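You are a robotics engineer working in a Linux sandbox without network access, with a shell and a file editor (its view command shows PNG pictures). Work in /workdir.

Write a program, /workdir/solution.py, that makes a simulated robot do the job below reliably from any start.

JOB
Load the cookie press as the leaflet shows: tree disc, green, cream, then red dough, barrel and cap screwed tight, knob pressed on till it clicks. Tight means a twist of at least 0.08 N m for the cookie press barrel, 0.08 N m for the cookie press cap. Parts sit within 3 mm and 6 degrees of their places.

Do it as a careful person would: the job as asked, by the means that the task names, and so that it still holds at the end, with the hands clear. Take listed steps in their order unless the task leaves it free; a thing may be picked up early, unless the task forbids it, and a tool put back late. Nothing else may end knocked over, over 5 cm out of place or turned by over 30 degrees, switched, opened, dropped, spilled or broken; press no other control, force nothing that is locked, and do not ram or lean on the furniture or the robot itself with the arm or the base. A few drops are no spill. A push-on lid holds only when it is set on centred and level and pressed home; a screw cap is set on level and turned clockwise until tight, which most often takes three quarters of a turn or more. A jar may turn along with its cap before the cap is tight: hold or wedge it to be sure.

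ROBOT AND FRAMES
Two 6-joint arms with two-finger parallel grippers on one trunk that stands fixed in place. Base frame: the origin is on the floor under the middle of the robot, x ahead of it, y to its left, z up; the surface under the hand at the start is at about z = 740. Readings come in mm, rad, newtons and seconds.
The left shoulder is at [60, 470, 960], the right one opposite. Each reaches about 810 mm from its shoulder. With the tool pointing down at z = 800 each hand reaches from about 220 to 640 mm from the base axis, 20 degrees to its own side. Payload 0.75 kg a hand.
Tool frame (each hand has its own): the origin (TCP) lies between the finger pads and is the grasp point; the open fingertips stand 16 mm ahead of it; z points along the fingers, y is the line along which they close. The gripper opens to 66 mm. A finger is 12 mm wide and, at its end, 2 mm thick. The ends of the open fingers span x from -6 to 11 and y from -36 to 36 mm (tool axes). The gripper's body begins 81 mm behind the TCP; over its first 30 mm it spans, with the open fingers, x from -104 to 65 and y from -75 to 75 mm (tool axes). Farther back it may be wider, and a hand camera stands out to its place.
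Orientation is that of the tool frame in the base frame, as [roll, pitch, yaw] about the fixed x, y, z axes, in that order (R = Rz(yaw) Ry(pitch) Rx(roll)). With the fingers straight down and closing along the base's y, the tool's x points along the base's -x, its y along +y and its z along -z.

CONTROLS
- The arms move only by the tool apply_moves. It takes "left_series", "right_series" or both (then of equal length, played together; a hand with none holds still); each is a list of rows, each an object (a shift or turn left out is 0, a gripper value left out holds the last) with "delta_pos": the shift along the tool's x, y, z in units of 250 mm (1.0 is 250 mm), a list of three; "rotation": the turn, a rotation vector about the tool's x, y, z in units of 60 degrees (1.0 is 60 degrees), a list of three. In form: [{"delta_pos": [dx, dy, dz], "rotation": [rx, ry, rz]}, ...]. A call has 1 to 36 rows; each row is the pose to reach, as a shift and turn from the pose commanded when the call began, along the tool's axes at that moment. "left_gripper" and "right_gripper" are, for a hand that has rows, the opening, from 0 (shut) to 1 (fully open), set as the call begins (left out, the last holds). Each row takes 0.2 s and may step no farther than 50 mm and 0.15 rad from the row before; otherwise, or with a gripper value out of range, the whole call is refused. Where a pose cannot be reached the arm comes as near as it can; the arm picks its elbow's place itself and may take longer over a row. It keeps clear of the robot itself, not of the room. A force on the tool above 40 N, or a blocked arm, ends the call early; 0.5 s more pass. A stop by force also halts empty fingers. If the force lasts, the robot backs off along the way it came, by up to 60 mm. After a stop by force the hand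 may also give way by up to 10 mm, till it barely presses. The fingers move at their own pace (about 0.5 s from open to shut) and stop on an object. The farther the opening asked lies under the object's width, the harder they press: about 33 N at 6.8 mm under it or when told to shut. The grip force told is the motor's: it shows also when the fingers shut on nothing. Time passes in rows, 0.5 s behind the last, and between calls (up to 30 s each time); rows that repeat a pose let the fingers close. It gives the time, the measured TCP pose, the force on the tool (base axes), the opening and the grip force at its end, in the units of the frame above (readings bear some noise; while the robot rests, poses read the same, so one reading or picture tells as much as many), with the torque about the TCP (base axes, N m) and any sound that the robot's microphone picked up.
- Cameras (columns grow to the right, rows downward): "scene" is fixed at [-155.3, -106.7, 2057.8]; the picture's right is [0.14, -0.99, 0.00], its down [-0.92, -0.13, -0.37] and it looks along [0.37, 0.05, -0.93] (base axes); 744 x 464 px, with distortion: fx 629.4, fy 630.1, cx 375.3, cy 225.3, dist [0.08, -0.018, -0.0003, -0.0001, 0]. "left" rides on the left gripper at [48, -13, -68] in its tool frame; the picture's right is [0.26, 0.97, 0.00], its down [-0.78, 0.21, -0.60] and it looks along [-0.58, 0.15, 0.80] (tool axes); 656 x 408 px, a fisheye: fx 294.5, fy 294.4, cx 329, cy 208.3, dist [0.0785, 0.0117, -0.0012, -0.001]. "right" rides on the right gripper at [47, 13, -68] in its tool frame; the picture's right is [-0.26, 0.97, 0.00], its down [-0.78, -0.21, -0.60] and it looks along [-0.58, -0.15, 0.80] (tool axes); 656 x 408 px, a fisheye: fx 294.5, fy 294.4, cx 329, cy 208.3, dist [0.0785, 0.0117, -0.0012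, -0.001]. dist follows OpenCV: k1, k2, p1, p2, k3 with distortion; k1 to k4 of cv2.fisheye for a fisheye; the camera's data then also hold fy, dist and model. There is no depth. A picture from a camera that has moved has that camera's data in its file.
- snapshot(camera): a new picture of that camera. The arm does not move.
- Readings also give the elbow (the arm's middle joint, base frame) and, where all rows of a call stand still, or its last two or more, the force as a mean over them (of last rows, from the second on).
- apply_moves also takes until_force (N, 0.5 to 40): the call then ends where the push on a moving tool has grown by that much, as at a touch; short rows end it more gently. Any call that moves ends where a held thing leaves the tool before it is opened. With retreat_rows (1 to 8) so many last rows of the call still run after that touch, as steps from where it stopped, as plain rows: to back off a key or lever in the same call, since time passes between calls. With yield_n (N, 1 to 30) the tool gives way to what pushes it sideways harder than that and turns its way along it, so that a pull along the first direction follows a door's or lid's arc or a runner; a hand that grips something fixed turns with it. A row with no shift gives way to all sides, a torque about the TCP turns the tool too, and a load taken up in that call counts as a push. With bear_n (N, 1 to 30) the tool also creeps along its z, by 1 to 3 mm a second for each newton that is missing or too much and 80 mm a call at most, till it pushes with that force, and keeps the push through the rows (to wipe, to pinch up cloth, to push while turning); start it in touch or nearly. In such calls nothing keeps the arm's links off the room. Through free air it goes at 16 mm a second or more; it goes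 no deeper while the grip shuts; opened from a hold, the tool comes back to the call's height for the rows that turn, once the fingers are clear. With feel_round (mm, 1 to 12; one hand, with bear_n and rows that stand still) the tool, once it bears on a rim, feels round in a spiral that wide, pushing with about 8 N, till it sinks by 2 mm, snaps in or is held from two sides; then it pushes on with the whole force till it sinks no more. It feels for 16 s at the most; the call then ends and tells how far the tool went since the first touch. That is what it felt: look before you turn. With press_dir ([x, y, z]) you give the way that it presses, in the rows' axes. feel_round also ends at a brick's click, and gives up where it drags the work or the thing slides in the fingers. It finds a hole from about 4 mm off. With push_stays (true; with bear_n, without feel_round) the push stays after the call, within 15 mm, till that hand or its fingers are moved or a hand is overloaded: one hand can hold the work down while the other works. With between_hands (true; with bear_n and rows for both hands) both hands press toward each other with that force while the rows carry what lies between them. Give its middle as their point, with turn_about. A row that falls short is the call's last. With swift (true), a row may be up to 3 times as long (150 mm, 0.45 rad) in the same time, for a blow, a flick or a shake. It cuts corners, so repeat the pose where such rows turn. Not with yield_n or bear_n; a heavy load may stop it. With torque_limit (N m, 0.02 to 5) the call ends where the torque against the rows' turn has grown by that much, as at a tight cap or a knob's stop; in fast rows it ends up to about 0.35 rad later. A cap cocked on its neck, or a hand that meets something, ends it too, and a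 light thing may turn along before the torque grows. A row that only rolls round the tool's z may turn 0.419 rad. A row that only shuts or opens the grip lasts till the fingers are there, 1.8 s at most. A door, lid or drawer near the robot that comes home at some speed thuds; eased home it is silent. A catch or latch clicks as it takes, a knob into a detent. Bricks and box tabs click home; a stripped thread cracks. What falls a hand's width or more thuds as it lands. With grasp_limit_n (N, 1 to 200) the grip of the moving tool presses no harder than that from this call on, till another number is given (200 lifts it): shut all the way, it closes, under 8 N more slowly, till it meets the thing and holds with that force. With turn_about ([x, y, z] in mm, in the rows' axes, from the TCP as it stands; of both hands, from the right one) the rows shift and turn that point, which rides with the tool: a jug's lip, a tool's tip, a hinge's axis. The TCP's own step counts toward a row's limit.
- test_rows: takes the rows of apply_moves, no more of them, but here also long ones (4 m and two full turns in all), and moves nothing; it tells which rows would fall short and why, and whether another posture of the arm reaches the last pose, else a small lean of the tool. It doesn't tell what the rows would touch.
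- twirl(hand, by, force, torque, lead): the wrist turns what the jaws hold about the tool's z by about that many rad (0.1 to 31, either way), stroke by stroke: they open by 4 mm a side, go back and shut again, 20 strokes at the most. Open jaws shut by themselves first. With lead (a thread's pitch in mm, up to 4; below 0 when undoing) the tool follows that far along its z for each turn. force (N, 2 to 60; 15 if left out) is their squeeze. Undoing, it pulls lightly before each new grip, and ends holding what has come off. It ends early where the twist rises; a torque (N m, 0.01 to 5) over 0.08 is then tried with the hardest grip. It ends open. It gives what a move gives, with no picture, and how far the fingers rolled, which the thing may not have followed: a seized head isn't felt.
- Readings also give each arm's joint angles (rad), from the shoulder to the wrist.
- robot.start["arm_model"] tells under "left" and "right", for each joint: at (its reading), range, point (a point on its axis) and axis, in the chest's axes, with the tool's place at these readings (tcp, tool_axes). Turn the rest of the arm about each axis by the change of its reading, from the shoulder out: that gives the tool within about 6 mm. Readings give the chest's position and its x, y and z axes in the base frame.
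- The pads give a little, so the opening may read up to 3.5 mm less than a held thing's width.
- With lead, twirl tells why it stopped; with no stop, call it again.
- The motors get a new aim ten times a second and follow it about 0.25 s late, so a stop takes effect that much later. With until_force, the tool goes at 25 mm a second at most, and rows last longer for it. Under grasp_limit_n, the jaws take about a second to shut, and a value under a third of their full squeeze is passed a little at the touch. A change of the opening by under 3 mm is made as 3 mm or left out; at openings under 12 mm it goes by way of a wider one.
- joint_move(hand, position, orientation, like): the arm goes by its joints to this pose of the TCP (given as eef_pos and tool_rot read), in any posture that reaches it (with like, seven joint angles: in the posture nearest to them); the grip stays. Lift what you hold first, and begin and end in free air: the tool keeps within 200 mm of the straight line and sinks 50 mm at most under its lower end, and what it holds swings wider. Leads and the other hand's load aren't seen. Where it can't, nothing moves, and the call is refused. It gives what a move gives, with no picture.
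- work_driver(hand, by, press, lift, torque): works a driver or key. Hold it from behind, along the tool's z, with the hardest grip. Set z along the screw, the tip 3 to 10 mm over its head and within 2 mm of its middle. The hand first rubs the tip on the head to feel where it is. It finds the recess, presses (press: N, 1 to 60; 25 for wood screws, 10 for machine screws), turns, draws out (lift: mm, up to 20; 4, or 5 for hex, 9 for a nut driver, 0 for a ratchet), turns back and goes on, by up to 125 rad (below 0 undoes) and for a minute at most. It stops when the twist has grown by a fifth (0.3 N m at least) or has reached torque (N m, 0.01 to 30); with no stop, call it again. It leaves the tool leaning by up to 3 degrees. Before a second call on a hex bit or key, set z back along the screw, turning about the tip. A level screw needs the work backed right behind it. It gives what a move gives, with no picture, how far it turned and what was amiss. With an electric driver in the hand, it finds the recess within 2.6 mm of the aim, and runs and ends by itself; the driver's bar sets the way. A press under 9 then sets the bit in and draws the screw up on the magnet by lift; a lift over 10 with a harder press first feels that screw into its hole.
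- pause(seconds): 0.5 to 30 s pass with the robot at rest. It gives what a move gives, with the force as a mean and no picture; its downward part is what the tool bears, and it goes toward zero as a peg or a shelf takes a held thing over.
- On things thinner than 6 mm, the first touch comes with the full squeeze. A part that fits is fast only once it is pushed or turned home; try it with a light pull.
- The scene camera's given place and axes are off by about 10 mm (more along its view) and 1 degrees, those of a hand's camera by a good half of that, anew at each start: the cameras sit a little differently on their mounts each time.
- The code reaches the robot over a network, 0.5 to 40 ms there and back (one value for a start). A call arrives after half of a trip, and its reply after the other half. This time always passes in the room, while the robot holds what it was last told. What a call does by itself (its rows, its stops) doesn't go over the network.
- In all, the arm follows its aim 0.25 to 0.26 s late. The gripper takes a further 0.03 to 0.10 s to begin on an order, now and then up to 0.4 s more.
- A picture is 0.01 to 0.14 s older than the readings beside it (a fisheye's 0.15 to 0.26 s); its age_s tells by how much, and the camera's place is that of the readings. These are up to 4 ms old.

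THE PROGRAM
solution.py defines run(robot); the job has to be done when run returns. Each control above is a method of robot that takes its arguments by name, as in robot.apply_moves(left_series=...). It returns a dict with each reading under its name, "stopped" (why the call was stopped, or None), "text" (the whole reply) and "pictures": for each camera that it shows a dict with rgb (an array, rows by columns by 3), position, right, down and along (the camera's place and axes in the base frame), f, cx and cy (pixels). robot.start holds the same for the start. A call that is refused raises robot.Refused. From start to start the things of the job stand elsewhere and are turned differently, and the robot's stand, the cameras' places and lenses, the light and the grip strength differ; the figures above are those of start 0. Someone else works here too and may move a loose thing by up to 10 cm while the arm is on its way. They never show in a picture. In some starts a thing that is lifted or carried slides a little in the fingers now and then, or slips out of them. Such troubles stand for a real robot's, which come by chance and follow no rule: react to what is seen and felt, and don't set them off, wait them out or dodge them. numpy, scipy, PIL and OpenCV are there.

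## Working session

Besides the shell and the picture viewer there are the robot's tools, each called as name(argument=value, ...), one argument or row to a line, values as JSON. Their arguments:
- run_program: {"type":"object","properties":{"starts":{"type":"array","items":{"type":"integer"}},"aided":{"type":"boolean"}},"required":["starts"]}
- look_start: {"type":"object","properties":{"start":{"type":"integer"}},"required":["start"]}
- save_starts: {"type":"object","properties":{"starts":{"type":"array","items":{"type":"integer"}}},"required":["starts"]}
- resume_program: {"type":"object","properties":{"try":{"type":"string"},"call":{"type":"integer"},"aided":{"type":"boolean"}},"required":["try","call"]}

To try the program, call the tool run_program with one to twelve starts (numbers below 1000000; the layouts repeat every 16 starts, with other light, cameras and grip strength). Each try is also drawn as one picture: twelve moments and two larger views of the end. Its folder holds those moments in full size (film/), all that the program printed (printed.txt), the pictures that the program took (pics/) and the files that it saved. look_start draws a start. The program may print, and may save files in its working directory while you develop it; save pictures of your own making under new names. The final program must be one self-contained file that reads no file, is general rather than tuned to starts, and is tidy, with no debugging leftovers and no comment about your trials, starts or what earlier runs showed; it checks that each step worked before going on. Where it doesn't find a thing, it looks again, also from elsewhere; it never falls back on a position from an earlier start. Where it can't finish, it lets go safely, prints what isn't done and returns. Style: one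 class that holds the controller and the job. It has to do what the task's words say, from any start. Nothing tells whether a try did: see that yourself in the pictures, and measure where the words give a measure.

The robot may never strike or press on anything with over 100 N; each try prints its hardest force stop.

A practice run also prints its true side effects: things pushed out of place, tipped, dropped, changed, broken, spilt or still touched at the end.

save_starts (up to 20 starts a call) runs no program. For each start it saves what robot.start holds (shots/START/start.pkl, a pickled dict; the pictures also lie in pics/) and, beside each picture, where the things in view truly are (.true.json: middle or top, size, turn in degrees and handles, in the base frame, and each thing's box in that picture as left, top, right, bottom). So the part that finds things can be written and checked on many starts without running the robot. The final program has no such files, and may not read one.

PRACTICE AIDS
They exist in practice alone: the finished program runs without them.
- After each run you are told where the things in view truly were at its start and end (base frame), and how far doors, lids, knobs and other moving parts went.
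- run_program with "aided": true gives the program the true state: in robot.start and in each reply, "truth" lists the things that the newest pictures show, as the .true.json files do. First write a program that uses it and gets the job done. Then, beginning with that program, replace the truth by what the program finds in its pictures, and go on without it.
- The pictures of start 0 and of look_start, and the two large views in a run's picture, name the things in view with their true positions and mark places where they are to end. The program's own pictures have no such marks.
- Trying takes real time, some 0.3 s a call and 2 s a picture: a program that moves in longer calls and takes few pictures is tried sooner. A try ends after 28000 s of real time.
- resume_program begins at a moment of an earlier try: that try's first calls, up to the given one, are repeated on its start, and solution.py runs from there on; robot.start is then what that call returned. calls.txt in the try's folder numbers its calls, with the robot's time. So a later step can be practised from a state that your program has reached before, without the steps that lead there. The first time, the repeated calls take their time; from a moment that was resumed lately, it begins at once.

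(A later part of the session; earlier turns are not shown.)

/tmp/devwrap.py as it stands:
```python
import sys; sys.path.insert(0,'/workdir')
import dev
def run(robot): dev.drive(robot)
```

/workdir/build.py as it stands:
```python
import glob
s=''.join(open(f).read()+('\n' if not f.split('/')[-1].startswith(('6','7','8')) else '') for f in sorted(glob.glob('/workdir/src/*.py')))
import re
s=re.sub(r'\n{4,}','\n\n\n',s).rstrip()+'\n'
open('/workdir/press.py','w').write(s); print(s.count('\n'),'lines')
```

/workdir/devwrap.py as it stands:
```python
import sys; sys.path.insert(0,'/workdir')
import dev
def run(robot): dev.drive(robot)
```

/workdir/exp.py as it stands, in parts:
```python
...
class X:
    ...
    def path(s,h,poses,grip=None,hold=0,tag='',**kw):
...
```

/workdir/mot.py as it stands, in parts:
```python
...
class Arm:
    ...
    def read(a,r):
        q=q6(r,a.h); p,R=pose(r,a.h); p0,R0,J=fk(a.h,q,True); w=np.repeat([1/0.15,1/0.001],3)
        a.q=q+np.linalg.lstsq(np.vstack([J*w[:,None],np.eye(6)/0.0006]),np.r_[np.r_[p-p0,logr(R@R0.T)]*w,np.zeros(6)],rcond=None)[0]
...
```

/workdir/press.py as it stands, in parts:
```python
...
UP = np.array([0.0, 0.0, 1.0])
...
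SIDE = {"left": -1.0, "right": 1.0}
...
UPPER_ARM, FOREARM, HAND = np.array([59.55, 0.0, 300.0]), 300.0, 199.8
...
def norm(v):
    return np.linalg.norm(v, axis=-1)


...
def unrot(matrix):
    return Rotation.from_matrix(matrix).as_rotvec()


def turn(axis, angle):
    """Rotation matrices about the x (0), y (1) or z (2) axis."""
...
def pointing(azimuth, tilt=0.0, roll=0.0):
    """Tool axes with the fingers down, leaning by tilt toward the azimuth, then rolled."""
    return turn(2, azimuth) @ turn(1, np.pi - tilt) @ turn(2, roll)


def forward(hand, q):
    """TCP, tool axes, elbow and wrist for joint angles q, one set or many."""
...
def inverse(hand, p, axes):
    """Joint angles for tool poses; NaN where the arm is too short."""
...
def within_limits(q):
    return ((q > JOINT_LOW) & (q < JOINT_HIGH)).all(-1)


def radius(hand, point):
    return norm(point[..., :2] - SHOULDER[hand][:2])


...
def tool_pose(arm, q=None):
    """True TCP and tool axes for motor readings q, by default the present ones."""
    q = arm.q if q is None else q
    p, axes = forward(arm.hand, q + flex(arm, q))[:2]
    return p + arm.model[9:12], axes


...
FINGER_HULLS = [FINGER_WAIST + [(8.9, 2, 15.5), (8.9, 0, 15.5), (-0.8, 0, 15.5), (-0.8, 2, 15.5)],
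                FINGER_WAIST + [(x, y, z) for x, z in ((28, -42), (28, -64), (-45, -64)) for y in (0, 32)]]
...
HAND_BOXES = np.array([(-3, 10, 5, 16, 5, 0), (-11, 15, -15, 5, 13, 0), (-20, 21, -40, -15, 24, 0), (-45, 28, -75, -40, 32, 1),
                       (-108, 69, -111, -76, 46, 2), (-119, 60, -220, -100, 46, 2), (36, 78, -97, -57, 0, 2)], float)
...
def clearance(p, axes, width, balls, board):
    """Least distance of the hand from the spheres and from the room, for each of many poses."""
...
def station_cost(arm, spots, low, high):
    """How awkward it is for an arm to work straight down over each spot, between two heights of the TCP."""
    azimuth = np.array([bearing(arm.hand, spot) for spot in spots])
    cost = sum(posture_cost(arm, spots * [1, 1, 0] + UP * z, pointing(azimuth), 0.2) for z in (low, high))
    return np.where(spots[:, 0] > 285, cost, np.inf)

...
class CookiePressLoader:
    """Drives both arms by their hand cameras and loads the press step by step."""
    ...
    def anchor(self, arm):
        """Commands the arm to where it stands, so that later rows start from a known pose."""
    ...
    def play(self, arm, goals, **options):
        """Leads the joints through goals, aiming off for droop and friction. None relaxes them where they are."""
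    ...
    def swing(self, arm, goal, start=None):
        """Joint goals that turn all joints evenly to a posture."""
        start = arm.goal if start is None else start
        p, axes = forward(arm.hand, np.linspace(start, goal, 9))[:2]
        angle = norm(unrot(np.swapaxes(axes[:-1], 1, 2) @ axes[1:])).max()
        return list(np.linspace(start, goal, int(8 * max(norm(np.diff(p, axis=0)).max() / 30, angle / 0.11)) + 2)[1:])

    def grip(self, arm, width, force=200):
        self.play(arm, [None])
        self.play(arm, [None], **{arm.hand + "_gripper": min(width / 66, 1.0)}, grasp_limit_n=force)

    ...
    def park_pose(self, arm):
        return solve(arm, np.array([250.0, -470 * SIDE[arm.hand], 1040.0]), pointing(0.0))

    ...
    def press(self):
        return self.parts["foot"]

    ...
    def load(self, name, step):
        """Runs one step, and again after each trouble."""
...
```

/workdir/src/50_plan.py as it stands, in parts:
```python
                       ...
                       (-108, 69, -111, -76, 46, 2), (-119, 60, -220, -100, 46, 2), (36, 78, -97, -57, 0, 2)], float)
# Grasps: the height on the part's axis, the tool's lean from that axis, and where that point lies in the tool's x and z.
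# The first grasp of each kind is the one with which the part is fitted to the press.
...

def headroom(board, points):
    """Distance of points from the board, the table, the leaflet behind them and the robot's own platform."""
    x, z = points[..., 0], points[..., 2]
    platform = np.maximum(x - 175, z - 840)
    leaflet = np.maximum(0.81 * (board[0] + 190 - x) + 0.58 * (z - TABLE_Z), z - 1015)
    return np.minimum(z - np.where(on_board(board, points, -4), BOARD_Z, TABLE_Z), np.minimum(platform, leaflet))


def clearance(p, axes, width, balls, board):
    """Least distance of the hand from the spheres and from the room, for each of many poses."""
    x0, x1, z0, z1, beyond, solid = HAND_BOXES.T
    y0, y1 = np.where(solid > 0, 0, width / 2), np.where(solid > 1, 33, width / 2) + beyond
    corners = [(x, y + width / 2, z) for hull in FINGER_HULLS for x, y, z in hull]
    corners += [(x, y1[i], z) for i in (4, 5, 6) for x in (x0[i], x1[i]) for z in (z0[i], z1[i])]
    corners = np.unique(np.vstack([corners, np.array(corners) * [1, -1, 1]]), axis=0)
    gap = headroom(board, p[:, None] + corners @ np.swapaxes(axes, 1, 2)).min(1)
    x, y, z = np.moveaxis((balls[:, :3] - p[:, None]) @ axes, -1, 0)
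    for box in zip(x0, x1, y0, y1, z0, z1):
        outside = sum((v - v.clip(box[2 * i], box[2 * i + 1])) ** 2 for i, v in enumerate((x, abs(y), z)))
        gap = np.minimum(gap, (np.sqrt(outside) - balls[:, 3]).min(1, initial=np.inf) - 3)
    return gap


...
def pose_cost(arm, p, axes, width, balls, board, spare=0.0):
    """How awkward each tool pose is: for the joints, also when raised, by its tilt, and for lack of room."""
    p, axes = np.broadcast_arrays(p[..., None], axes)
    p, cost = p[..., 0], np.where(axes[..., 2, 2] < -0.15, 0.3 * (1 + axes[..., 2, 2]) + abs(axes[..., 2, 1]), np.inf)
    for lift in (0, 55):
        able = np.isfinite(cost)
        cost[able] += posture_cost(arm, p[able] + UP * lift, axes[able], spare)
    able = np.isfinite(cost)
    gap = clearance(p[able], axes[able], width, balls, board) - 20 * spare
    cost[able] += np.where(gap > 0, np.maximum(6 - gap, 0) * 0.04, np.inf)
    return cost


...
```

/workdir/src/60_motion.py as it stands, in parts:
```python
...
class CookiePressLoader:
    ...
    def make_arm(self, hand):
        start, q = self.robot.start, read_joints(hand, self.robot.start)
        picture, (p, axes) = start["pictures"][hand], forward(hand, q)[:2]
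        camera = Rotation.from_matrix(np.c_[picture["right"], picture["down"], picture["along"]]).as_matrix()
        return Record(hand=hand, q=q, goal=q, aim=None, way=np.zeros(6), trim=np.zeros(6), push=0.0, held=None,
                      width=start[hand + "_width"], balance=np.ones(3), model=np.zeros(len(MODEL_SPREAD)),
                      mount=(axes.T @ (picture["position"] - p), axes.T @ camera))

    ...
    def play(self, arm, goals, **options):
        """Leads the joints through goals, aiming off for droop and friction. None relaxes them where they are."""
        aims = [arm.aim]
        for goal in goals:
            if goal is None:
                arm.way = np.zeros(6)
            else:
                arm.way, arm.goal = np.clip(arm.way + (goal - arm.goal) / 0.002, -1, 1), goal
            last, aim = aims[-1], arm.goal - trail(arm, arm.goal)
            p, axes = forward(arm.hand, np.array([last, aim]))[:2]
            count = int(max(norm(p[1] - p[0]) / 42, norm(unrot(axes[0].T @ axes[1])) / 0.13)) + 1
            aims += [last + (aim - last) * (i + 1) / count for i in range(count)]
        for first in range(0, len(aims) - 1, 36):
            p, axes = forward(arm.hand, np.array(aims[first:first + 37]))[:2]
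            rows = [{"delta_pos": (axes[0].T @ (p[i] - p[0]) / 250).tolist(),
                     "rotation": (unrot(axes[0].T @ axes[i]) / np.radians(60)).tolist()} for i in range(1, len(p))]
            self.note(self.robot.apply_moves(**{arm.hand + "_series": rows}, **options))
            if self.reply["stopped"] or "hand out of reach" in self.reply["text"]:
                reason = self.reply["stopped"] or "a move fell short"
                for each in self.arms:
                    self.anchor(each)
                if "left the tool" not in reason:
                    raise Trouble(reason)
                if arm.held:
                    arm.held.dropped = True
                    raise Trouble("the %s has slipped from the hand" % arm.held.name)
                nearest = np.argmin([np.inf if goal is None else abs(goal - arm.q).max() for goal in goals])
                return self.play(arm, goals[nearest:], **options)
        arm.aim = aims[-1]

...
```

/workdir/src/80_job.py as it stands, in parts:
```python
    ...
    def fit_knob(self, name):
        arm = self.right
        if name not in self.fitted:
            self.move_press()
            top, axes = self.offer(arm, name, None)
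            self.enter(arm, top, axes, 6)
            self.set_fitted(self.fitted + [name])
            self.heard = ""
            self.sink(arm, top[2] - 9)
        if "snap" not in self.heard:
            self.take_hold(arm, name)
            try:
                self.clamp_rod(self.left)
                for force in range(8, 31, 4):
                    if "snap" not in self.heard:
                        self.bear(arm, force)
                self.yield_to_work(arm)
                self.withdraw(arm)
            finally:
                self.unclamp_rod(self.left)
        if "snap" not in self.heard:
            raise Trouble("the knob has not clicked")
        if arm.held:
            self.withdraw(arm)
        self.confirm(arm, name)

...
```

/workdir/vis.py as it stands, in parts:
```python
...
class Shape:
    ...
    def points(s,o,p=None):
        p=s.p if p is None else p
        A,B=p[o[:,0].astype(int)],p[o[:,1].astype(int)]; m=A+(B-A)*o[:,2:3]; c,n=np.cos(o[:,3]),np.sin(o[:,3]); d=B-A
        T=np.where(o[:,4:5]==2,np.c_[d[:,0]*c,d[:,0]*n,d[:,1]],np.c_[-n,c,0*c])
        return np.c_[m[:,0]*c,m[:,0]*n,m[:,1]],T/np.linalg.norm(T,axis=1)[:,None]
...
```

```bash
cd /workdir && cat > solution.py <<'E'
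import sys,re,pickle; sys.path.insert(0,'/workdir')
from press import *
def run(robot):
    m=CookiePressLoader(robot); out=[]; rng=np.random.default_rng(1)
    for arm in m.arms:
        m.anchor(arm); m.play(arm,m.swing(arm,m.park_pose(arm)))
    for arm in m.arms:
        s=SIDE[arm.hand]; h=arm.hand; n=0
        m.grip(arm,66 if h=='right' else 50)
        while n<(700 if h=='right' else 300):
            x,y=rng.uniform(195,330),-s*rng.uniform(-60,430)
            a=pointing(rng.uniform(0,6.28),rng.choice([0,0,0.2,0.4,0.7,1.0,1.3]),0)@turn(2,rng.uniform(0,6.28))
            if abs(a[2,1])>0.5: continue
            zs=np.arange(900,754,-5.); P=np.c_[zs*0+x,zs*0+y,zs]
            Q=inverse(h,P,np.tile(a,(len(zs),1,1)))
            if not within_limits(Q[[0,-6]]).all() or Q[-6,4]<0.15: continue
            q0=inverse(h,np.array([x+30,y,960.]),a)
            if not within_limits(q0): continue
            p0,a0=forward(h,arm.aim)[:2]
            lead=[forward(h,q)[:2] for q in np.linspace(arm.aim,q0,7)[1:]]
            rows=[{"delta_pos":(a0.T@(p-p0)/250).tolist(),"rotation":(unrot(a0.T@b)/np.radians(60)).tolist()} for p,b in lead+[(p,a) for p in P]]
            try: r=robot.test_rows(**{h+'_series':rows})
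            except robot.Refused as e: print('ref',e); n+=1; continue
            out.append((h,arm.width,P,a,r['text'])); n+=1
    pickle.dump(out,open('probe.pkl','wb'))
E
```

```text
(no output)
```

run_program(
  starts=[48],
  aided=true,
)

```text
start 48: the program ran to its end; ended at 23 s after 1008 calls; force stops 0; side effects: none; picture: runs/043_start48/film.png
truly, at the start (base frame, mm): cookie press foot middle [456.0, 66.0, 764.0], turned 44.0 degrees; tree disc middle [284.0, 237.0, 761.0], turned -50.0 degrees; chilled green dough middle [286.0, -287.0, 764.0], turned 69.0 degrees; chilled cream dough middle [223.0, -379.0, 764.0], turned 76.0 degrees; chilled red dough middle [367.0, -135.0, 764.0], turned -33.0 degrees; cookie press plunger middle [502.0, -222.0, 800.0], turned -163.0 degrees; cookie press barrel middle [499.0, 208.0, 772.0], turned 123.0 degrees; cookie press cap middle [447.0, -356.0, 763.0], turned 107.0 degrees; cookie press knob middle [405.0, 321.0, 764.0], turned -21.0 degrees; flower disc middle [285.0, 152.0, 761.0], turned -50.0 degrees; star disc middle [283.0, 322.0, 761.0], turned -50.0 degrees; blue work board middle [356.0, -7.0, 750.0], turned -90.0 degrees; cookie press leaflet middle [685.0, 18.0, 873.0], turned -89.0 degrees
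truly, at the end (base frame, mm): cookie press foot middle [456.0, 66.0, 764.0], turned 44.0 degrees; tree disc middle [284.0, 237.0, 761.0], turned -50.0 degrees; chilled green dough middle [286.0, -287.0, 764.0], turned 69.0 degrees; chilled cream dough middle [223.0, -379.0, 764.0], turned 76.0 degrees; chilled red dough middle [367.0, -135.0, 764.0], turned -33.0 degrees; cookie press plunger middle [502.0, -222.0, 800.0], turned -163.0 degrees; cookie press barrel middle [499.0, 208.0, 772.0], turned 123.0 degrees; cookie press cap middle [447.0, -356.0, 763.0], turned 107.0 degrees; cookie press knob middle [405.0, 321.0, 764.0], turned -21.0 degrees; star disc middle [283.0, 322.0, 761.0], turned -50.0 degrees; flower disc middle [285.0, 152.0, 761.0], turned -50.0 degrees
```

```bash
cd /workdir && cp devwrap.py solution.py && cat > /tmp/t10.py <<'E'
import sys,re,pickle,collections; sys.path.insert(0,'/workdir')
from press import *
np.set_printoptions(precision=1,suppress=True,linewidth=200)
out=pickle.load(open('runs/043_start48/probe.pkl','rb'))
C=collections.Counter(); free=[]; edge=[]
for h,w,P,a,t in out:
    m=re.search(r"\(row (\d+): ([^;]*); short by ([\d.]+)",t)
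    if not m: C['free']+=1; free+=[(h,w,p,a) for p in P[::3]]; continue
    k=int(m[1])-7; C[(m[2][:40],k>=1)]+=1
    if k>=1:
        free+=[(h,w,p,a) for p in P[:k][::-3]]
        if 'body' in m[2]: edge.append((h,w,P[k],a))
print(C,len(free),len(edge))
pickle.dump((free,edge),open('/tmp/ko.pkl','wb'))
board=np.array([900.,0,0])
def cl(S):
    return np.array([clearance(p[None]+0,a[None],w,np.zeros((0,4)),board)[0] for h,w,p,a in S])
import press
press.TABLE_Z=500
ce=cl(edge); print(np.percentile(ce,[0,5,25,50,75,90,95,100]))
for i in np.argsort(-ce)[:40]:
    h,w,p,a=edge[i]; print(h,'%.0f'%ce[i],p,'z',a[:,2],'x',a[:,0],'wrist',p-a[:,2]*HAND,'heel',p+a@[-104,0,-81],'q2 %.2f'%inverse(h,p,a)[2])
E
./py /tmp/t10.py
```

```text
Counter({'free': 583, ("the arm would meet the robot's body", True): 333, ('joint 6 at its end (1 is at the shoulder', False): 82, ("the arm would meet the robot's body", False): 2}) 7940 333
[-45.1 -29.8  -8.5  -3.3   5.4  10.   11.8  25.1]
left 25 [224.5 389.3 840. ] z [ 0.2  0.1 -1. ] x [-0.5 -0.9 -0.1] wrist [ 186.3  378.4 1035.8] heel [258.7 475.1 934.1] q2 2.76
left 17 [223.4 355.3 855. ] z [ 0.  -0.6 -0.8] x [-0.5 -0.7  0.6] wrist [ 221.2  484.  1007.8] heel [269.6 478.7 857.6] q2 2.77
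right 17 [ 212.1 -314.9  830. ] z [ 0.2 -0.1 -1. ] x [ 0.7 -0.6  0.2] wrist [ 174.4 -302.5 1025.8] heel [ 119.2 -243.4  890.2] q2 2.62
left 16 [196.3 100.2 830. ] z [ 0.2 -0.1 -1. ] x [0.9 0.3 0.2] wrist [ 160.3  117.  1025.8] heel [ 83.1  77.9 893.7] q2 2.01
right 16 [209.2   0.5 820. ] z [ 0. -0. -1.] x [ 0.9 -0.5  0. ] wrist [ 209.2    0.5 1019.8] heel [116.4  47.3 901. ] q2 1.41
left 16 [221.9 402.7 820. ] z [-0. -0. -1.] x [ 0.1  1.  -0. ] wrist [ 221.9  402.7 1019.8] heel [214.7 299.  901. ] q2 2.72
right 14 [ 222.7 -404.7  820. ] z [-0. -0. -1.] x [-0.6 -0.8  0. ] wrist [ 222.7 -404.7 1019.8] heel [ 285.6 -321.9  901. ] q2 2.72
right 14 [ 203.6 -415.8  825. ] z [ 0. -0. -1.] x [-1.  -0.2 -0. ] wrist [ 203.6 -415.8 1024.8] heel [ 306.3 -399.8  906. ] q2 2.78
right 14 [208.5  46.8 830. ] z [ 0.2 -0.1 -1. ] x [-0.9 -0.4 -0.1] wrist [ 172.6   63.9 1025.8] heel [287.7  96.6 922.8] q2 1.06
right 14 [ 219.5 -262.1  825. ] z [-0.  0. -1.] x [ 0.5 -0.9 -0. ] wrist [ 219.5 -262.1 1024.8] heel [ 165.4 -173.3  906. ] q2 2.41
left 14 [207.4  42.9 840. ] z [ 0.4 -0.  -0.9] x [-0.7 -0.7 -0.3] wrist [ 129.7   47.2 1024. ] heel [244.6 117.8 941.9] q2 1.74
right 14 [ 230.5 -403.5  790. ] z [-0.  0. -1.] x [ 0.9 -0.3 -0. ] wrist [ 230.5 -403.5  989.8] heel [ 131.9 -370.4  871. ] q2 2.72
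right 13 [ 215.6 -379.4  830. ] z [ 0.  0. -1.] x [ 0.6 -0.8 -0. ] wrist [ 215.6 -379.4 1029.8] heel [ 151.  -297.9  911. ] q2 2.69
right 12 [ 197.  -255.8  840. ] z [ 0.4 -0.1 -0.9] x [-0.9 -0.3 -0.3] wrist [ 125.1 -226.  1024. ] heel [ 262.6 -216.   947.2] q2 2.45
right 12 [221.3  -1.7 815. ] z [-0.  -0.2 -1. ] x [-0.6  0.8 -0.1] wrist [ 225.7   37.8 1010.8] heel [287.5 -66.  909.1] q2 1.16
right 12 [ 195.9 -265.8  825. ] z [ 0. -0. -1.] x [ 1.  -0.2  0. ] wrist [ 195.9 -265.8 1024.8] heel [  94.8 -241.5  906. ] q2 2.47
left 12 [201.3 177.9 830. ] z [-0. -0. -1.] x [ 0.9  0.5 -0. ] wrist [ 201.3  177.9 1029.8] heel [111.9 124.8 911. ] q2 2.18
right 12 [ 210.5 -406.9  840. ] z [ 0.2 -0.4 -0.9] x [-0.9 -0.5  0. ] wrist [ 177.9 -336.3 1024. ] heel [ 289.8 -330.8  912.8] q2 2.70
right 12 [224.7  35.2 805. ] z [-0.2  0.  -1. ] x [-0.4 -0.9  0. ] wrist [ 263.6   27.3 1000.8] heel [279.5 128.3 880.5] q2 1.15
right 12 [ 221.1 -120.3  830. ] z [ 0.   0.2 -1. ] x [ 0.  -1.  -0.2] wrist [ 215.7 -159.6 1025.8] heel [216.3 -34.3 929.8] q2 2.09
right 11 [ 216.1 -420.9  825. ] z [-0.1  0.4 -0.9] x [-0.8  0.5  0.3] wrist [ 242.2 -494.2 1009. ] heel [ 310.7 -502.5  867. ] q2 2.70
left 11 [209.3 117.8 815. ] z [ 0.  0. -1.] x [-0.9 -0.5 -0. ] wrist [ 209.3  117.8 1014.8] heel [301.4 166.2 896. ] q2 1.95
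right 11 [ 212.9 -186.2  815. ] z [ 0.  0. -1.] x [ 0.9 -0.5 -0. ] wrist [ 212.9 -186.2 1014.8] heel [ 124.4 -131.7  896. ] q2 2.20
right 11 [224.  -79.2 815. ] z [-0. -0. -1.] x [-0.7 -0.7  0. ] wrist [ 224.   -79.2 1014.8] heel [293.2  -1.6 896. ] q2 1.77
right 11 [ 227.7 -400.9  815. ] z [ 0.  0. -1.] x [0.3 0.9 0. ] wrist [ 227.7 -400.9 1014.8] heel [ 192.7 -498.8  896. ] q2 2.70
right 11 [ 225.6 -258.1  815. ] z [ 0.  0. -1.] x [-0.4  0.9  0. ] wrist [ 225.6 -258.1 1014.8] heel [ 268.7 -352.7  896. ] q2 2.40
right 11 [201.8  30.8 830. ] z [ 0. -0. -1.] x [ 0.9 -0.4  0. ] wrist [ 201.8   30.8 1029.8] heel [108.1  75.9 911. ] q2 1.24
right 11 [ 210.9 -178.5  820. ] z [ 0. -0. -1.] x [-0.9 -0.5 -0. ] wrist [ 210.9 -178.5 1019.8] heel [ 301.2 -126.9  901. ] q2 2.17
right 11 [ 216.8 -261.3  840. ] z [ 0.2 -0.  -1. ] x [ 0.1 -1.   0.1] wrist [ 177.5 -255.4 1035.8] heel [ 188.2 -155.8  913.7] q2 2.46
right 11 [210.1 -99.8 840. ] z [ 0.1  0.2 -1. ] x [ 0.7 -0.7 -0. ] wrist [ 186.2 -131.5 1035.8] heel [131.4 -35.  923.5] q2 2.03
right 11 [ 218.1 -218.7  830. ] z [ 0. -0. -1.] x [ 0.4 -0.9  0. ] wrist [ 218.1 -218.7 1029.8] heel [ 177.8 -122.8  911. ] q2 2.28
right 10 [ 211.6 -404.3  820. ] z [-0.2  0.1 -1. ] x [ 0.7  0.7 -0.1] wrist [ 247.  -422.1 1015.8] heel [ 149.1 -481.2  906.9] q2 2.66
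left 10 [213.7 346.8 830. ] z [-0.  -0.4 -0.9] x [-0.1  0.9 -0.4] wrist [ 222.3  424.1 1014. ] heel [229.  282.7 944.2] q2 2.74
left 10 [217.5 388.6 825. ] z [ 0.1  0.2 -1. ] x [-0.6  0.8  0.1] wrist [ 195.6  355.5 1020.8] heel [267.4 289.8 896.5] q2 2.71
left 10 [214.9 -27.5 815. ] z [-0.2 -0.4 -0.9] x [-0.1  0.9 -0.3] wrist [247.7  43.  999. ] heel [235.9 -96.2 925.5] q2 1.57
right 10 [ 216.8 -266.3  830. ] z [-0. -0. -1.] x [-0.7 -0.7  0. ] wrist [ 216.8 -266.3 1029.8] heel [ 285.7 -188.4  911. ] q2 2.43
left 10 [217.8 417.9 810. ] z [-0. -0. -1.] x [ 0.9  0.3 -0. ] wrist [ 217.8  417.9 1009.8] heel [119.3 384.7 891. ] q2 2.76
right 9 [ 219.3 -175.3  830. ] z [-0.  0. -1.] x [0.1 1.  0. ] wrist [ 219.3 -175.3 1029.8] heel [ 210.5 -278.9  911. ] q2 2.14
left 9 [212.2  49.  830. ] z [-0. -0. -1.] x [-0.1  1.  -0. ] wrist [ 212.2   49.  1029.8] heel [225.6 -54.1 911. ] q2 1.65
left 9 [197.3 137.1 820. ] z [-0.  0. -1.] x [-1.   0.2  0. ] wrist [ 197.3  137.1 1019.8] heel [300.  120.9 901. ] q2 2.04
```

```bash
cd /workdir && grep -n "FINGER_HULLS" src/*.py | head -3; sed -n '/^FINGER_HULLS/,/^$/p' src/30_camera.py; cat > /tmp/t11.py <<'E'
import sys,re,pickle,collections; sys.path.insert(0,'/workdir')
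from press import *
np.set_printoptions(precision=1,suppress=True,linewidth=200)
free,edge=pickle.load(open('/tmp/ko.pkl','rb'))
x0, x1, z0, z1, beyond, solid = HAND_BOXES.T
def pts(S):
    o=[]
    for h,width,p,a in S:
        y1=np.where(solid > 1, 33, width / 2) + beyond
        corners = [(x, y + width / 2, z) for hull in FINGER_HULLS for x, y, z in hull]
        corners += [(x, y1[i], z) for i in (4, 5, 6) for x in (x0[i], x1[i]) for z in (z0[i], z1[i])]
        corners = np.vstack([corners, np.array(corners) * [1, -1, 1]])
        o.append(p+corners@a.T)
    return np.array(o)
F,E=pts(free),pts(edge)
low=np.array([p[2]<800 for h,w,p,a in free])
def cl(P,X,Z,R):
    x,y,z=P[...,0],P[...,1],P[...,2]
    return np.minimum(np.maximum(x-X,z-Z),np.hypot(x-60,abs(y)-470)-R).min(1)
for X in (175,185,190,195):
  for Z in (840,850,855,860):
    for R in (0,70,90):
        e,f=cl(E,X,Z,R),cl(F,X,Z,R); print(X,Z,R,'missed',(e>0).sum(),'max %.0f'%e.max(),'false %.3f'%(f[low]<0).mean())
E
./py /tmp/t11.py
```

```text
src/20_shapes.py:138:FINGER_HULLS = [FINGER_WAIST + [(8.9, 2, 15.5), (8.9, 0, 15.5), (-0.8, 0, 15.5), (-0.8, 2, 15.5)],
src/30_camera.py:43:    for hull, sign in itertools.product(FINGER_HULLS, (-1, 1)):
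src/50_plan.py:41:    corners = [(x, y + width / 2, z) for hull in FINGER_HULLS for x, y, z in hull]
175 840 0 missed 125 max 25 false 0.145
175 840 70 missed 116 max 25 false 0.146
175 840 90 missed 104 max 19 false 0.150
175 850 0 missed 83 max 16 false 0.242
175 850 70 missed 74 max 16 false 0.243
175 850 90 missed 65 max 16 false 0.245
175 855 0 missed 64 max 14 false 0.266
175 855 70 missed 59 max 11 false 0.267
175 855 90 missed 52 max 11 false 0.269
175 860 0 missed 50 max 14 false 0.343
175 860 70 missed 45 max 9 false 0.343
175 860 90 missed 42 max 8 false 0.345
185 840 0 missed 67 max 15 false 0.229
185 840 70 missed 59 max 15 false 0.229
185 840 90 missed 53 max 15 false 0.232
185 850 0 missed 34 max 15 false 0.329
185 850 70 missed 29 max 15 false 0.329
185 850 90 missed 24 max 15 false 0.330
185 855 0 missed 20 max 11 false 0.357
185 855 70 missed 18 max 11 false 0.358
185 855 90 missed 14 max 11 false 0.359
185 860 0 missed 12 max 6 false 0.433
185 860 70 missed 10 max 6 false 0.433
185 860 90 missed 9 max 6 false 0.433
190 840 0 missed 36 max 10 false 0.272
190 840 70 missed 30 max 10 false 0.272
190 840 90 missed 27 max 10 false 0.275
190 850 0 missed 14 max 10 false 0.370
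190 850 70 missed 11 max 10 false 0.370
190 850 90 missed 9 max 10 false 0.371
190 855 0 missed 6 max 10 false 0.398
190 855 70 missed 5 max 10 false 0.398
190 855 90 missed 4 max 10 false 0.399
190 860 0 missed 1 max 6 false 0.472
190 860 70 missed 1 max 6 false 0.472
190 860 90 missed 1 max 6 false 0.473
195 840 0 missed 16 max 6 false 0.319
195 840 70 missed 12 max 6 false 0.319
195 840 90 missed 12 max 6 false 0.321
195 850 0 missed 2 max 5 false 0.416
195 850 70 missed 1 max 5 false 0.416
195 850 90 missed 1 max 5 false 0.417
195 855 0 missed 2 max 5 false 0.441
195 855 70 missed 1 max 5 false 0.441
195 855 90 missed 1 max 5 false 0.442
195 860 0 missed 1 max 5 false 0.515
195 860 70 missed 1 max 5 false 0.515
195 860 90 missed 1 max 5 false 0.516
```

```bash
cd /workdir && cat > /tmp/t12.py <<'E'
import sys,re,pickle,collections; sys.path.insert(0,'/workdir')
from press import *
from scipy.optimize import least_squares
np.set_printoptions(precision=1,suppress=True,linewidth=200)
out=pickle.load(open('runs/043_start48/probe.pkl','rb'))
free=[];edge=[]
for h,w,P,a,t in out:
    m=re.search(r"\(row (\d+): ([^;]*); short by ([\d.]+)",t)
    if not m: free+=[(h,w,p,a) for p in P[::-6]]; continue
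    k=int(m[1])-7
    if k>=1:
        free+=[(h,w,p,a) for p in P[:max(k-1,1)][::-6]]
        if 'body' in m[2]: edge.append((h,w,P[k]+UP*float(m[3]),a))
def arr(S): return np.array([s[1] for s in S]),np.array([s[2] for s in S]),np.array([s[3] for s in S])
F,E=arr(free),arr(edge)
def cl(v,D,nf):
    w,p,a=D; S=v[:-4].reshape(-1,4); X,Z,R,cx=v[-4:]
    c=np.tile(S[None,:,:3],(len(w),1,1)); c[:,:nf,1]+=w[:,None]/2
    c=np.concatenate([c,c*[1,-1,1]],1); r=np.r_[S[:,3],S[:,3]]
    P=p[:,None]+c@np.swapaxes(a,1,2); x,y,z=P[...,0],P[...,1],P[...,2]
    box=np.hypot(np.maximum(x-X,0),np.maximum(z-Z,0))+np.minimum(np.maximum(x-X,z-Z),0)
    return (np.minimum(box,np.hypot(x-cx,abs(y)-470)-R)-r).min(1)
rng=np.random.default_rng(0)
for S0,nf in (([(4,3,5,15),(0,10,-30,25),(-70,0,-100,35),(0,30,-100,45),(0,0,-170,45)],2),([(4,3,5,15),(0,10,-30,25),(-70,0,-100,35),(-20,30,-80,30),(20,30,-100,45),(0,0,-170,45)],2)):
  best=None
  for k in range(5):
    v0=np.r_[np.array(S0,float).ravel(),165,825,70,60]; 
    res=least_squares(lambda v:np.r_[cl(v,E,nf),np.minimum(cl(v,F,nf),0),0.05*(v-v0)],v0+rng.normal(0,6,len(v0))*(k>0),loss='soft_l1',f_scale=3,max_nfev=60)
    if best is None or res.cost<best.cost: best=res
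  v=best.x; print(best.cost); print(v[:-4].reshape(-1,4),v[-4:]); print(np.percentile(cl(v,E,nf),[0,1,5,25,50,75,95,99,100]),np.percentile(cl(v,F,nf),[0,0.5,1,5]))
E
./py /tmp/t12.py
```

```text
1352.7033920284014
[[   2.8   -3.5    4.3   20.9]
 [  -0.2    2.5  -40.7   36. ]
 [-100.3    9.3 -101.9   16.7]
 [   2.4   35.3  -93.1   49.2]
 [  -6.4    6.2 -173.5   47.8]] [171.7 828.6  90.9  43.4]
[-11.1  -7.   -3.8  -1.3   0.3   2.    6.7  13.6  16.2] [-9.9 -2.1 -1.1  3.2]
823.546813945246
[[   2.8   -3.5    2.9   20.7]
 [  -0.5    2.5  -40.3   35. ]
 [ -97.6    9.6 -105.2   18.8]
 [   0.1   62.2  -92.7   30.5]
 [  53.9    0.5  -79.2   15.1]
 [  -5.2   -4.8 -178.1   45. ]] [171.8 830.2  84.3  49.9]
[-7.3 -4.5 -3.  -1.1  0.2  1.6  4.5  7.8 15.1] [-6.4 -1.4 -0.7  3. ]
```

```bash
cd /workdir && cat > /tmp/e1.py <<'E'
import sys; sys.path.insert(0,'/tmp'); from ed import *
f='src/50_plan.py'
sub(f,"""# Grasps: the height""","""# The hand as the spheres that the robot keeps from itself: x, y, z, radius, and the share of the opening that adds to y.
HAND_BALLS = np.array([(3, -3.5, 3, 21, 0.5), (0, 2.5, -40, 35, 0.5), (-98, 10, -105, 19, 0), (0, 62, -93, 30, 0),
                       (54, 0, -79, 15, 0), (-5, 0, -178, 48, 0)])
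# Grasps: the height""")
sub(f,"""def headroom(board, points):
    \"\"\"Distance of points from the board, the table, the leaflet behind them and the robot's own platform.\"\"\"
    x, z = points[..., 0], points[..., 2]
    platform = np.maximum(x - 175, z - 840)
""","""def from_trunk(points):
    \"\"\"Distance of points from the robot's own platform and from the columns of its shoulders.\"\"\"
    x, y, z = np.moveaxis(points, -1, 0)
    return np.minimum(np.hypot(np.maximum(x - 172, 0), np.maximum(z - 830, 0)), np.hypot(x - 50, abs(y) - 470) - 85)


def headroom(board, points):
    \"\"\"Distance of points from the board, the table, the leaflet behind them and the robot.\"\"\"
    x, z = points[..., 0], points[..., 2]
""")
sub(f,"np.minimum(platform, leaflet))","np.minimum(from_trunk(points) - 3, leaflet))")
sub(f,"""    x, y, z = np.moveaxis((balls[:, :3] - p[:, None]) @ axes, -1, 0)
""","""    for side in (-1, 1):
        centres = (HAND_BALLS[:, :3] + np.outer(HAND_BALLS[:, 4], [0, width, 0])) * [1, side, 1]
        gap = np.minimum(gap, (from_trunk(p[:, None] + centres @ np.swapaxes(axes, 1, 2)) - HAND_BALLS[:, 3]).min(1) - 6)
    x, y, z = np.moveaxis((balls[:, :3] - p[:, None]) @ axes, -1, 0)
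""")
sub(f,"""    able = np.isfinite(cost)
    gap = clearance(""","""    for spot, stopped in arm.stops:
        cost += 0.6 * ((norm(p - spot) < 50) & ((axes * stopped).sum((-1, -2)) > 2.75))
    able = np.isfinite(cost)
    gap = clearance(""")
sub(f,"by its tilt, and for lack of room.","by its tilt, for earlier stops and for lack of room.")
f='src/60_motion.py'
sub(f,"""                if "left the tool" not in reason:
""","""                if "left the tool" not in reason:
                    arm.stops.append(tool_pose(arm))
""")
sub(f,"push=0.0, held=None,","push=0.0, held=None, stops=[],")
E
python3 /tmp/e1.py && python3 build.py && cat /tmp/t6.py && cat dv.py | head -70; grep -n "snap\|bear" runs/041_start55/log.txt | tail -12 | cut -c1-170
```

```text
201: 264  508.9      = bear left 12  z 765.2 F [-2.7, 3.9, 12.1]
398: 447  799.2      = bear right 12  z 885.0 F [2.7, 4.3, 16.6]
404: 458  822.5      = bear right 12  z 882.6 F [2.4, 2.7, 16.1]
413: 472  851.8      = bear right 12  z 879.5 F [-0.3, -1.0, 15.5]
422: 486  881.3      = bear right 12  z 875.8 F [3.4, 5.4, 18.8]
487: 549  993.7    = bear right 8  z 935.2 F [0.9, 0.4, 5.2]
488: 550  994.8    = bear right 12  z 934.2 F [0.7, 2.0, 9.8]
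489: 551  996.0    = bear right 16  z 933.0 F [-1.6, -2.6, 12.5]
490: 552  997.1    = bear right 20  z 932.5 F [1.9, 2.8, 16.3]
491: 553  998.2    = bear right 24  z 932.4 F [1.1, 1.9, 19.3]
492: 554  999.4    HEARD heard: snap
493: 554  999.4    = bear right 28  z 931.5 F [3.8, 6.6, 26.3]Traceback (most recent call last):
  File "/tmp/e1.py", line 3, in <module>
    sub(f,"""# Grasps: the height""","""# The hand as the spheres that the robot keeps from itself: x, y, z, radius, and the share of the opening that adds to y.
    ~~~^^^^^^^^^^^^^^^^^^^^^^^^^^^^^^^^^^^^^^^^^^^^^^^^^^^^^^^^^^^^^^^^^^^^^^^^^^^^^^^^^^^^^^^^^^^^^^^^^^^^^^^^^^^^^^^^^^^^^^^^^^^^^^^^^^^^^^^^^^^^^^^^^^^^^^^^^^
    HAND_BALLS = np.array([(3, -3.5, 3, 21, 0.5), (0, 2.5, -40, 35, 0.5), (-98, 10, -105, 19, 0), (0, 62, -93, 30, 0),
    ^^^^^^^^^^^^^^^^^^^^^^^^^^^^^^^^^^^^^^^^^^^^^^^^^^^^^^^^^^^^^^^^^^^^^^^^^^^^^^^^^^^^^^^^^^^^^^^^^^^^^^^^^^^^^^^^^^
                           (54, 0, -79, 15, 0), (-5, 0, -178, 48, 0)])
                           ^^^^^^^^^^^^^^^^^^^^^^^^^^^^^^^^^^^^^^^^^^^
    # Grasps: the height""")
    ^^^^^^^^^^^^^^^^^^^^^^^^
  File "/tmp/ed.py", line 3, in sub
    s=open('/workdir/src/'+f).read()
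      ~~~~^^^^^^^^^^^^^^^^^^^
FileNotFoundError: [Errno 2] No such file or directory: '/workdir/src/src/50_plan.py'
```

```bash
cd /workdir && sed -i "s#f='src/#f='#" /tmp/e1.py && python3 /tmp/e1.py && python3 build.py && cat /tmp/t6.py && cat dv.py | head -70
```

```text
1735 lines
from dv import *
L,R=arms=[Record(hand=h,model=np.zeros(18)) for h in SIDE]
PRESS=make_shape('press',[('foot',0),('barrel',14)],[('disc',11)])
for k in range(int(sys.argv[1]),16,2):
    T=layout(k); board=np.r_[tr(T,'board')['centre'][:2],0]; P={n:anybody(T,n) for n in KIND}; out=[]; t0=time.time()
    def go(n,sym=False,**kw):
        s=n[:4]+':'
        for i in range(6):
            balls=balls_of([b for m,b in P.items() if m!=n])
            h=plan_hop(arms,[P[n]]+([flipped(P[n])] if sym else []),balls,board,**kw); sym=sym and n!='barrel'
            if h is None: s+='FAIL!!!'; break
            g=GRASPS[P[n].shape.kind][h.grasp]; s+='%s%d'%(h.arm.hand[0],round(np.degrees(g[1])))
            if abs(h.body.axis[2])<.99 and abs(np.sin(h.turn))>.01: s+='~%d'%np.degrees(np.arcsin(np.sin(h.turn)))
            s+=' '
            if h.place is None: break
            P[n]=h.place
            if 'spot_cost' in kw and np.isfinite(kw['spot_cost'](P[n].base[None]*[1,1,0]))[0]: break
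        out.append(s)
    s1=lambda sp: station_cost(L,sp,785,935)
    if np.isinf(s1(P['foot'].base[None]))[0]: go('foot',spot_cost=s1)
    go('disc',fitter=L); del P['disc']
    go('barrel',True,fitter=L); P['barrel']=flipped(P['barrel']); go('barrel',fitter=L); del P['barrel']
    P['foot']=make_body(PRESS,P['foot'].base)
    s2=lambda sp: station_cost(R,sp,890,1000)+np.where(radius('left',sp)<765,0,np.inf)
    go('foot',spot_cost=s2); out.append('%.0f'%min(norm(b.base[:2]-P['foot'].base[:2]) for n,b in P.items() if n!='foot'))
    for n in ('green','cream','red','plunger','cap','knob'): go(n,KIND[n]=='dough',fitter=R); del P[n]
    print(k,'%.0fs'%(time.time()-t0),'| '.join(out),flush=True)
import sys; sys.path.insert(0,'/workdir')
from press import *; import press; from rec import *
import time
np.set_printoptions(precision=1,suppress=True,linewidth=220)
COL=[(0,255,0),(255,0,255),(255,255,0),(0,255,255),(255,0,0)]
def draw(view,pts,scale=1,crop=None,mask=False,text=None):
    im=cv2.resize(np.clip(view.image,0,255).astype(np.uint8),None,fx=scale,fy=scale,interpolation=cv2.INTER_CUBIC)
    if mask: cv2.drawContours(im,cv2.findContours(cv2.resize(view.free,None,fx=scale,fy=scale),cv2.RETR_LIST,cv2.CHAIN_APPROX_NONE)[0],-1,(255,128,0),1)
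    for k,P in enumerate(pts):
        for u in project(view,P):
            if np.isfinite(u).all() and abs(u).max()<3000: cv2.circle(im,tuple(int(round(v)) for v in ((u+.5)*scale-.5)),1 if scale>2.5 else 0,COL[k%5],-1)
    if crop is not None: im=cv2.getRectSubPix(im,(int(crop[2]*scale),int(crop[3]*scale)),(float(crop[0]*scale),float(crop[1]*scale)))
    if text: cv2.putText(im,text,(3,12),0,.4,(255,255,0))
    return im
def sheet(ims,cols=3,size=None,out='/tmp/a.png'):
    if size: ims=[cv2.resize(i,size,interpolation=cv2.INTER_AREA) for i in ims]
    h=max(i.shape[0] for i in ims); w=max(i.shape[1] for i in ims)
    W=np.zeros((h*((len(ims)+cols-1)//cols),w*min(cols,len(ims)),3),np.uint8)
    for k,i in enumerate(ims): W[h*(k//cols):h*(k//cols)+i.shape[0],w*(k%cols):w*(k%cols)+i.shape[1]]=i
    cv2.imwrite(out,W[...,::-1])
NAMES={'foot':'press foot','disc':'tree disc','barrel':'barrel','green':'green dough','cream':'cream dough','red':'red dough','plunger':'plunger','cap':'press cap','knob':'knob','flower':'flower','star':'star disc','board':'board'}
def tr(truth,name):
    for k,t in truth.items():
        if NAMES[name] in k: return t
SURV=['runs/036_start2']+sorted(glob.glob('/workdir/runs/037_start*'))
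KIND=dict(foot='foot',disc='disc',flower='disc',star='disc',green='dough',cream='dough',red='dough',plunger='plunger',cap='cap',knob='knob',barrel='barrel')
def truebody(truth,n):
    t=tr(truth,n); sh=SHAPES[KIND[n]]; c=np.array(t['centre'],float)
    if n=='barrel' and t['tilt']>60: a=heading(np.radians(t['yaw']-90)); c[2]=772.7; return make_body(sh,c-a*62.5,a)
    return make_body(sh,np.r_[c[:2],760 if KIND[n]=='disc' else 750]) if t['tilt']<5 else None
def surveyed(d):
    r=Replay(d); m=CookiePressLoader(r); V=m.survey(); calibrate(m.arms,V,m.board,[],[60,40,25,15,8,4,3]); [setattr(a,'balance',find_balance([v for v in V if v.arm is a],m.board)) for a in m.arms]; return r,m,V
def tomodel(m,truth):
    b=tr(truth,'board'); R=turn(2,m.board[2]-np.radians(b['yaw']+90)); c=np.r_[b['centre'][:2],0]
    return lambda p: R@(np.array(p,float)-c)+np.r_[m.board[:2],0]
import json
def layout(k):
    T={}
    for kk in (k,k+16,k+32):
      for f in glob.glob(f'shots/{kk}/pics/*.true.json')+glob.glob(f'shots/{kk}/*.true.json'):
        j=json.load(open(f)); j=j['things'] if isinstance(j,dict) else j
        for t in j: T[t['name']]=t
    return T
def anybody(T,n):
    t=tr(T,n); sh=SHAPES[KIND[n]]; b=truebody(T,n)
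    if b: return b
    a=heading(np.radians(t['yaw']-90))*np.sin(np.radians(t['tilt']))+UP*np.cos(np.radians(t['tilt']))
    return make_body(sh,np.array(t['centre'])+.5-a*sh.height/2,a)
class Run:
    def __init__(s,d):
        s.d=d; s.D=pickle.load(open(d+'/dev.pkl','rb')); s.r=Replay(d); s.arms={a.hand:a for a in s.D['arms']}; s.fits=s.D['fits']; s.board=s.D['board']
    def view(s,n):
        v=s.D['views'][n]; a=s.arms[v['hand']]; a.q=v['q']; a.width=v['width']
        w=make_view(a,s.r.reply(v['call'])['pictures'][v['hand']]); w.n=n; w.truth=v['truth']; return w
    def of(s,n,who=''): return [f for f in s.fits if n in f['views'] and who in f['who']]
```

```bash
cd /workdir && python3 - <<'E'
import sys; sys.path.insert(0,'/tmp'); from ed import *
sub('80_job.py','range(8, 31, 4)','range(8, 37, 4)')
s=open('/tmp/t6.py').read()
s=s.replace("model=np.zeros(18))","model=np.zeros(18),stops=[])").replace("            if abs(h.body.axis[2])<.99 and abs(np.sin(h.turn))>.01: s+='~%d'%np.degrees(np.arcsin(np.sin(h.turn)))\n","")
s=s.replace("station_cost(R,sp,890,1000)+np.where(radius('left',sp)<765","station_cost(R,sp,890,1005)+np.where(radius('left',sp)<755")
open('/tmp/t6.py','w').write(s)
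E
python3 build.py; (timeout 500 ./py /tmp/t6.py 0 > /tmp/o0 2>&1 & timeout 500 ./py /tmp/t6.py 1 > /tmp/o1 2>&1; wait); sort -n /tmp/o0 /tmp/o1
```

```text
1735 lines
0 5s foot:l-20 | disc:l0 | barr:l-40 l0 | barr:l-120 l-50 l0 | foot:r0 | 121| gree:r0 | crea:r0 | red:r0 | plun:r0 | cap:r0 | knob:l-40 r0 
1 4s foot:r-20 l30 | disc:l0 | barr:l-50 l0 | barr:r-130 r50 l0 | foot:l20 | 139| gree:r0 | crea:r0 | red:r0 | plun:r0 | cap:r0 | knob:l40 r0 
2 6s foot:l30 | disc:l0 | barr:l90 l60 l0 | barr:l130 r-50 l0 | foot:r20 | 130| gree:r0 | crea:r0 | red:r0 | plun:l0 r0 | cap:r0 | knob:l20 r0 
3 4s disc:l0 | barr:l-50 l0 | barr:l-110 l-50 l0 | foot:r40 | 124| gree:r0 | crea:r0 | red:r0 | plun:l40 r0 | cap:r40 r0 | knob:l20 r0 
4 4s foot:r-20 | disc:l0 | barr:l50 l0 | barr:l-120 l60 l0 | foot:r0 | 125| gree:r0 | crea:r0 | red:r0 | plun:r0 | cap:r20 r0 | knob:l30 r0 
5 4s foot:l40 | disc:l0 | barr:l-60 l0 | barr:l-110 l60 l0 | foot:r20 | 78| gree:r-30 r0 | crea:r0 | red:r-10 r0 | plun:r30 r0 | cap:r0 | knob:l30 r0 
6 3s foot:l40 | disc:l0 | barr:l-60 l0 | barr:l-120 l60 l0 | foot:FAIL!!!| 87| gree:r0 | crea:r0 | red:r0 | plun:r30 r0 | cap:r0 | knob:l40 r0 
7 4s foot:l10 | disc:l0 | barr:l-70 l0 | barr:l130 r-50 l0 | foot:l20 | 192| gree:r0 | crea:r0 | red:r0 | plun:r0 | cap:r0 | knob:l0 r0 
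8 5s foot:r-10 | disc:l0 | barr:l-60 l0 | barr:l-120 l60 l0 | foot:r0 | 144| gree:r0 | crea:r0 | red:r0 | plun:r0 | cap:r0 | knob:l20 r0 
9 5s foot:r20 | disc:l0 | barr:r-50 l0 | barr:l-120 l60 l0 | foot:r0 | 105| gree:r0 | crea:r-40 r0 | red:r0 | plun:r0 | cap:r0 | knob:l20 r0 
10 5s foot:l20 | disc:l0 | barr:l80 l0 | barr:l110 l-50 l0 | foot:l40 | 78| gree:r0 | crea:r-20 r0 | red:FAIL!!!| plun:l40 r0 | cap:r0 | knob:l10 r30 r0 
11 5s disc:l0 | barr:l70 l0 | barr:l-110 l-50 l0 | foot:r10 | 117| gree:r0 | crea:r0 | red:r0 | plun:r0 | cap:r0 | knob:l0 r0 
12 5s foot:l-20 | disc:l0 | barr:l50 l0 | barr:r-120 l-50 l0 | foot:l10 | 160| gree:r0 | crea:r0 | red:r0 | plun:r0 | cap:r0 | knob:l30 r0 
13 5s disc:l0 | barr:l-60 l0 | barr:l120 l60 l0 | foot:r-10 | 135| gree:r0 | crea:r0 | red:r-30 r0 | plun:l0 r0 | cap:r0 | knob:l20 r0 
14 4s foot:l20 | disc:l0 | barr:l60 l0 | barr:l-120 l-40 l0 | foot:r-20 | 115| gree:r0 | crea:r0 | red:r-30 r0 | plun:r50 r0 | cap:r0 | knob:l40 r0 
15 6s disc:l0 | barr:l60 l0 | barr:l-120 l-50 l0 | foot:r20 | 142| gree:l0 r0 | crea:r0 | red:FAIL!!!| plun:l20 r0 | cap:r20 r0 | knob:l10 r0 
```

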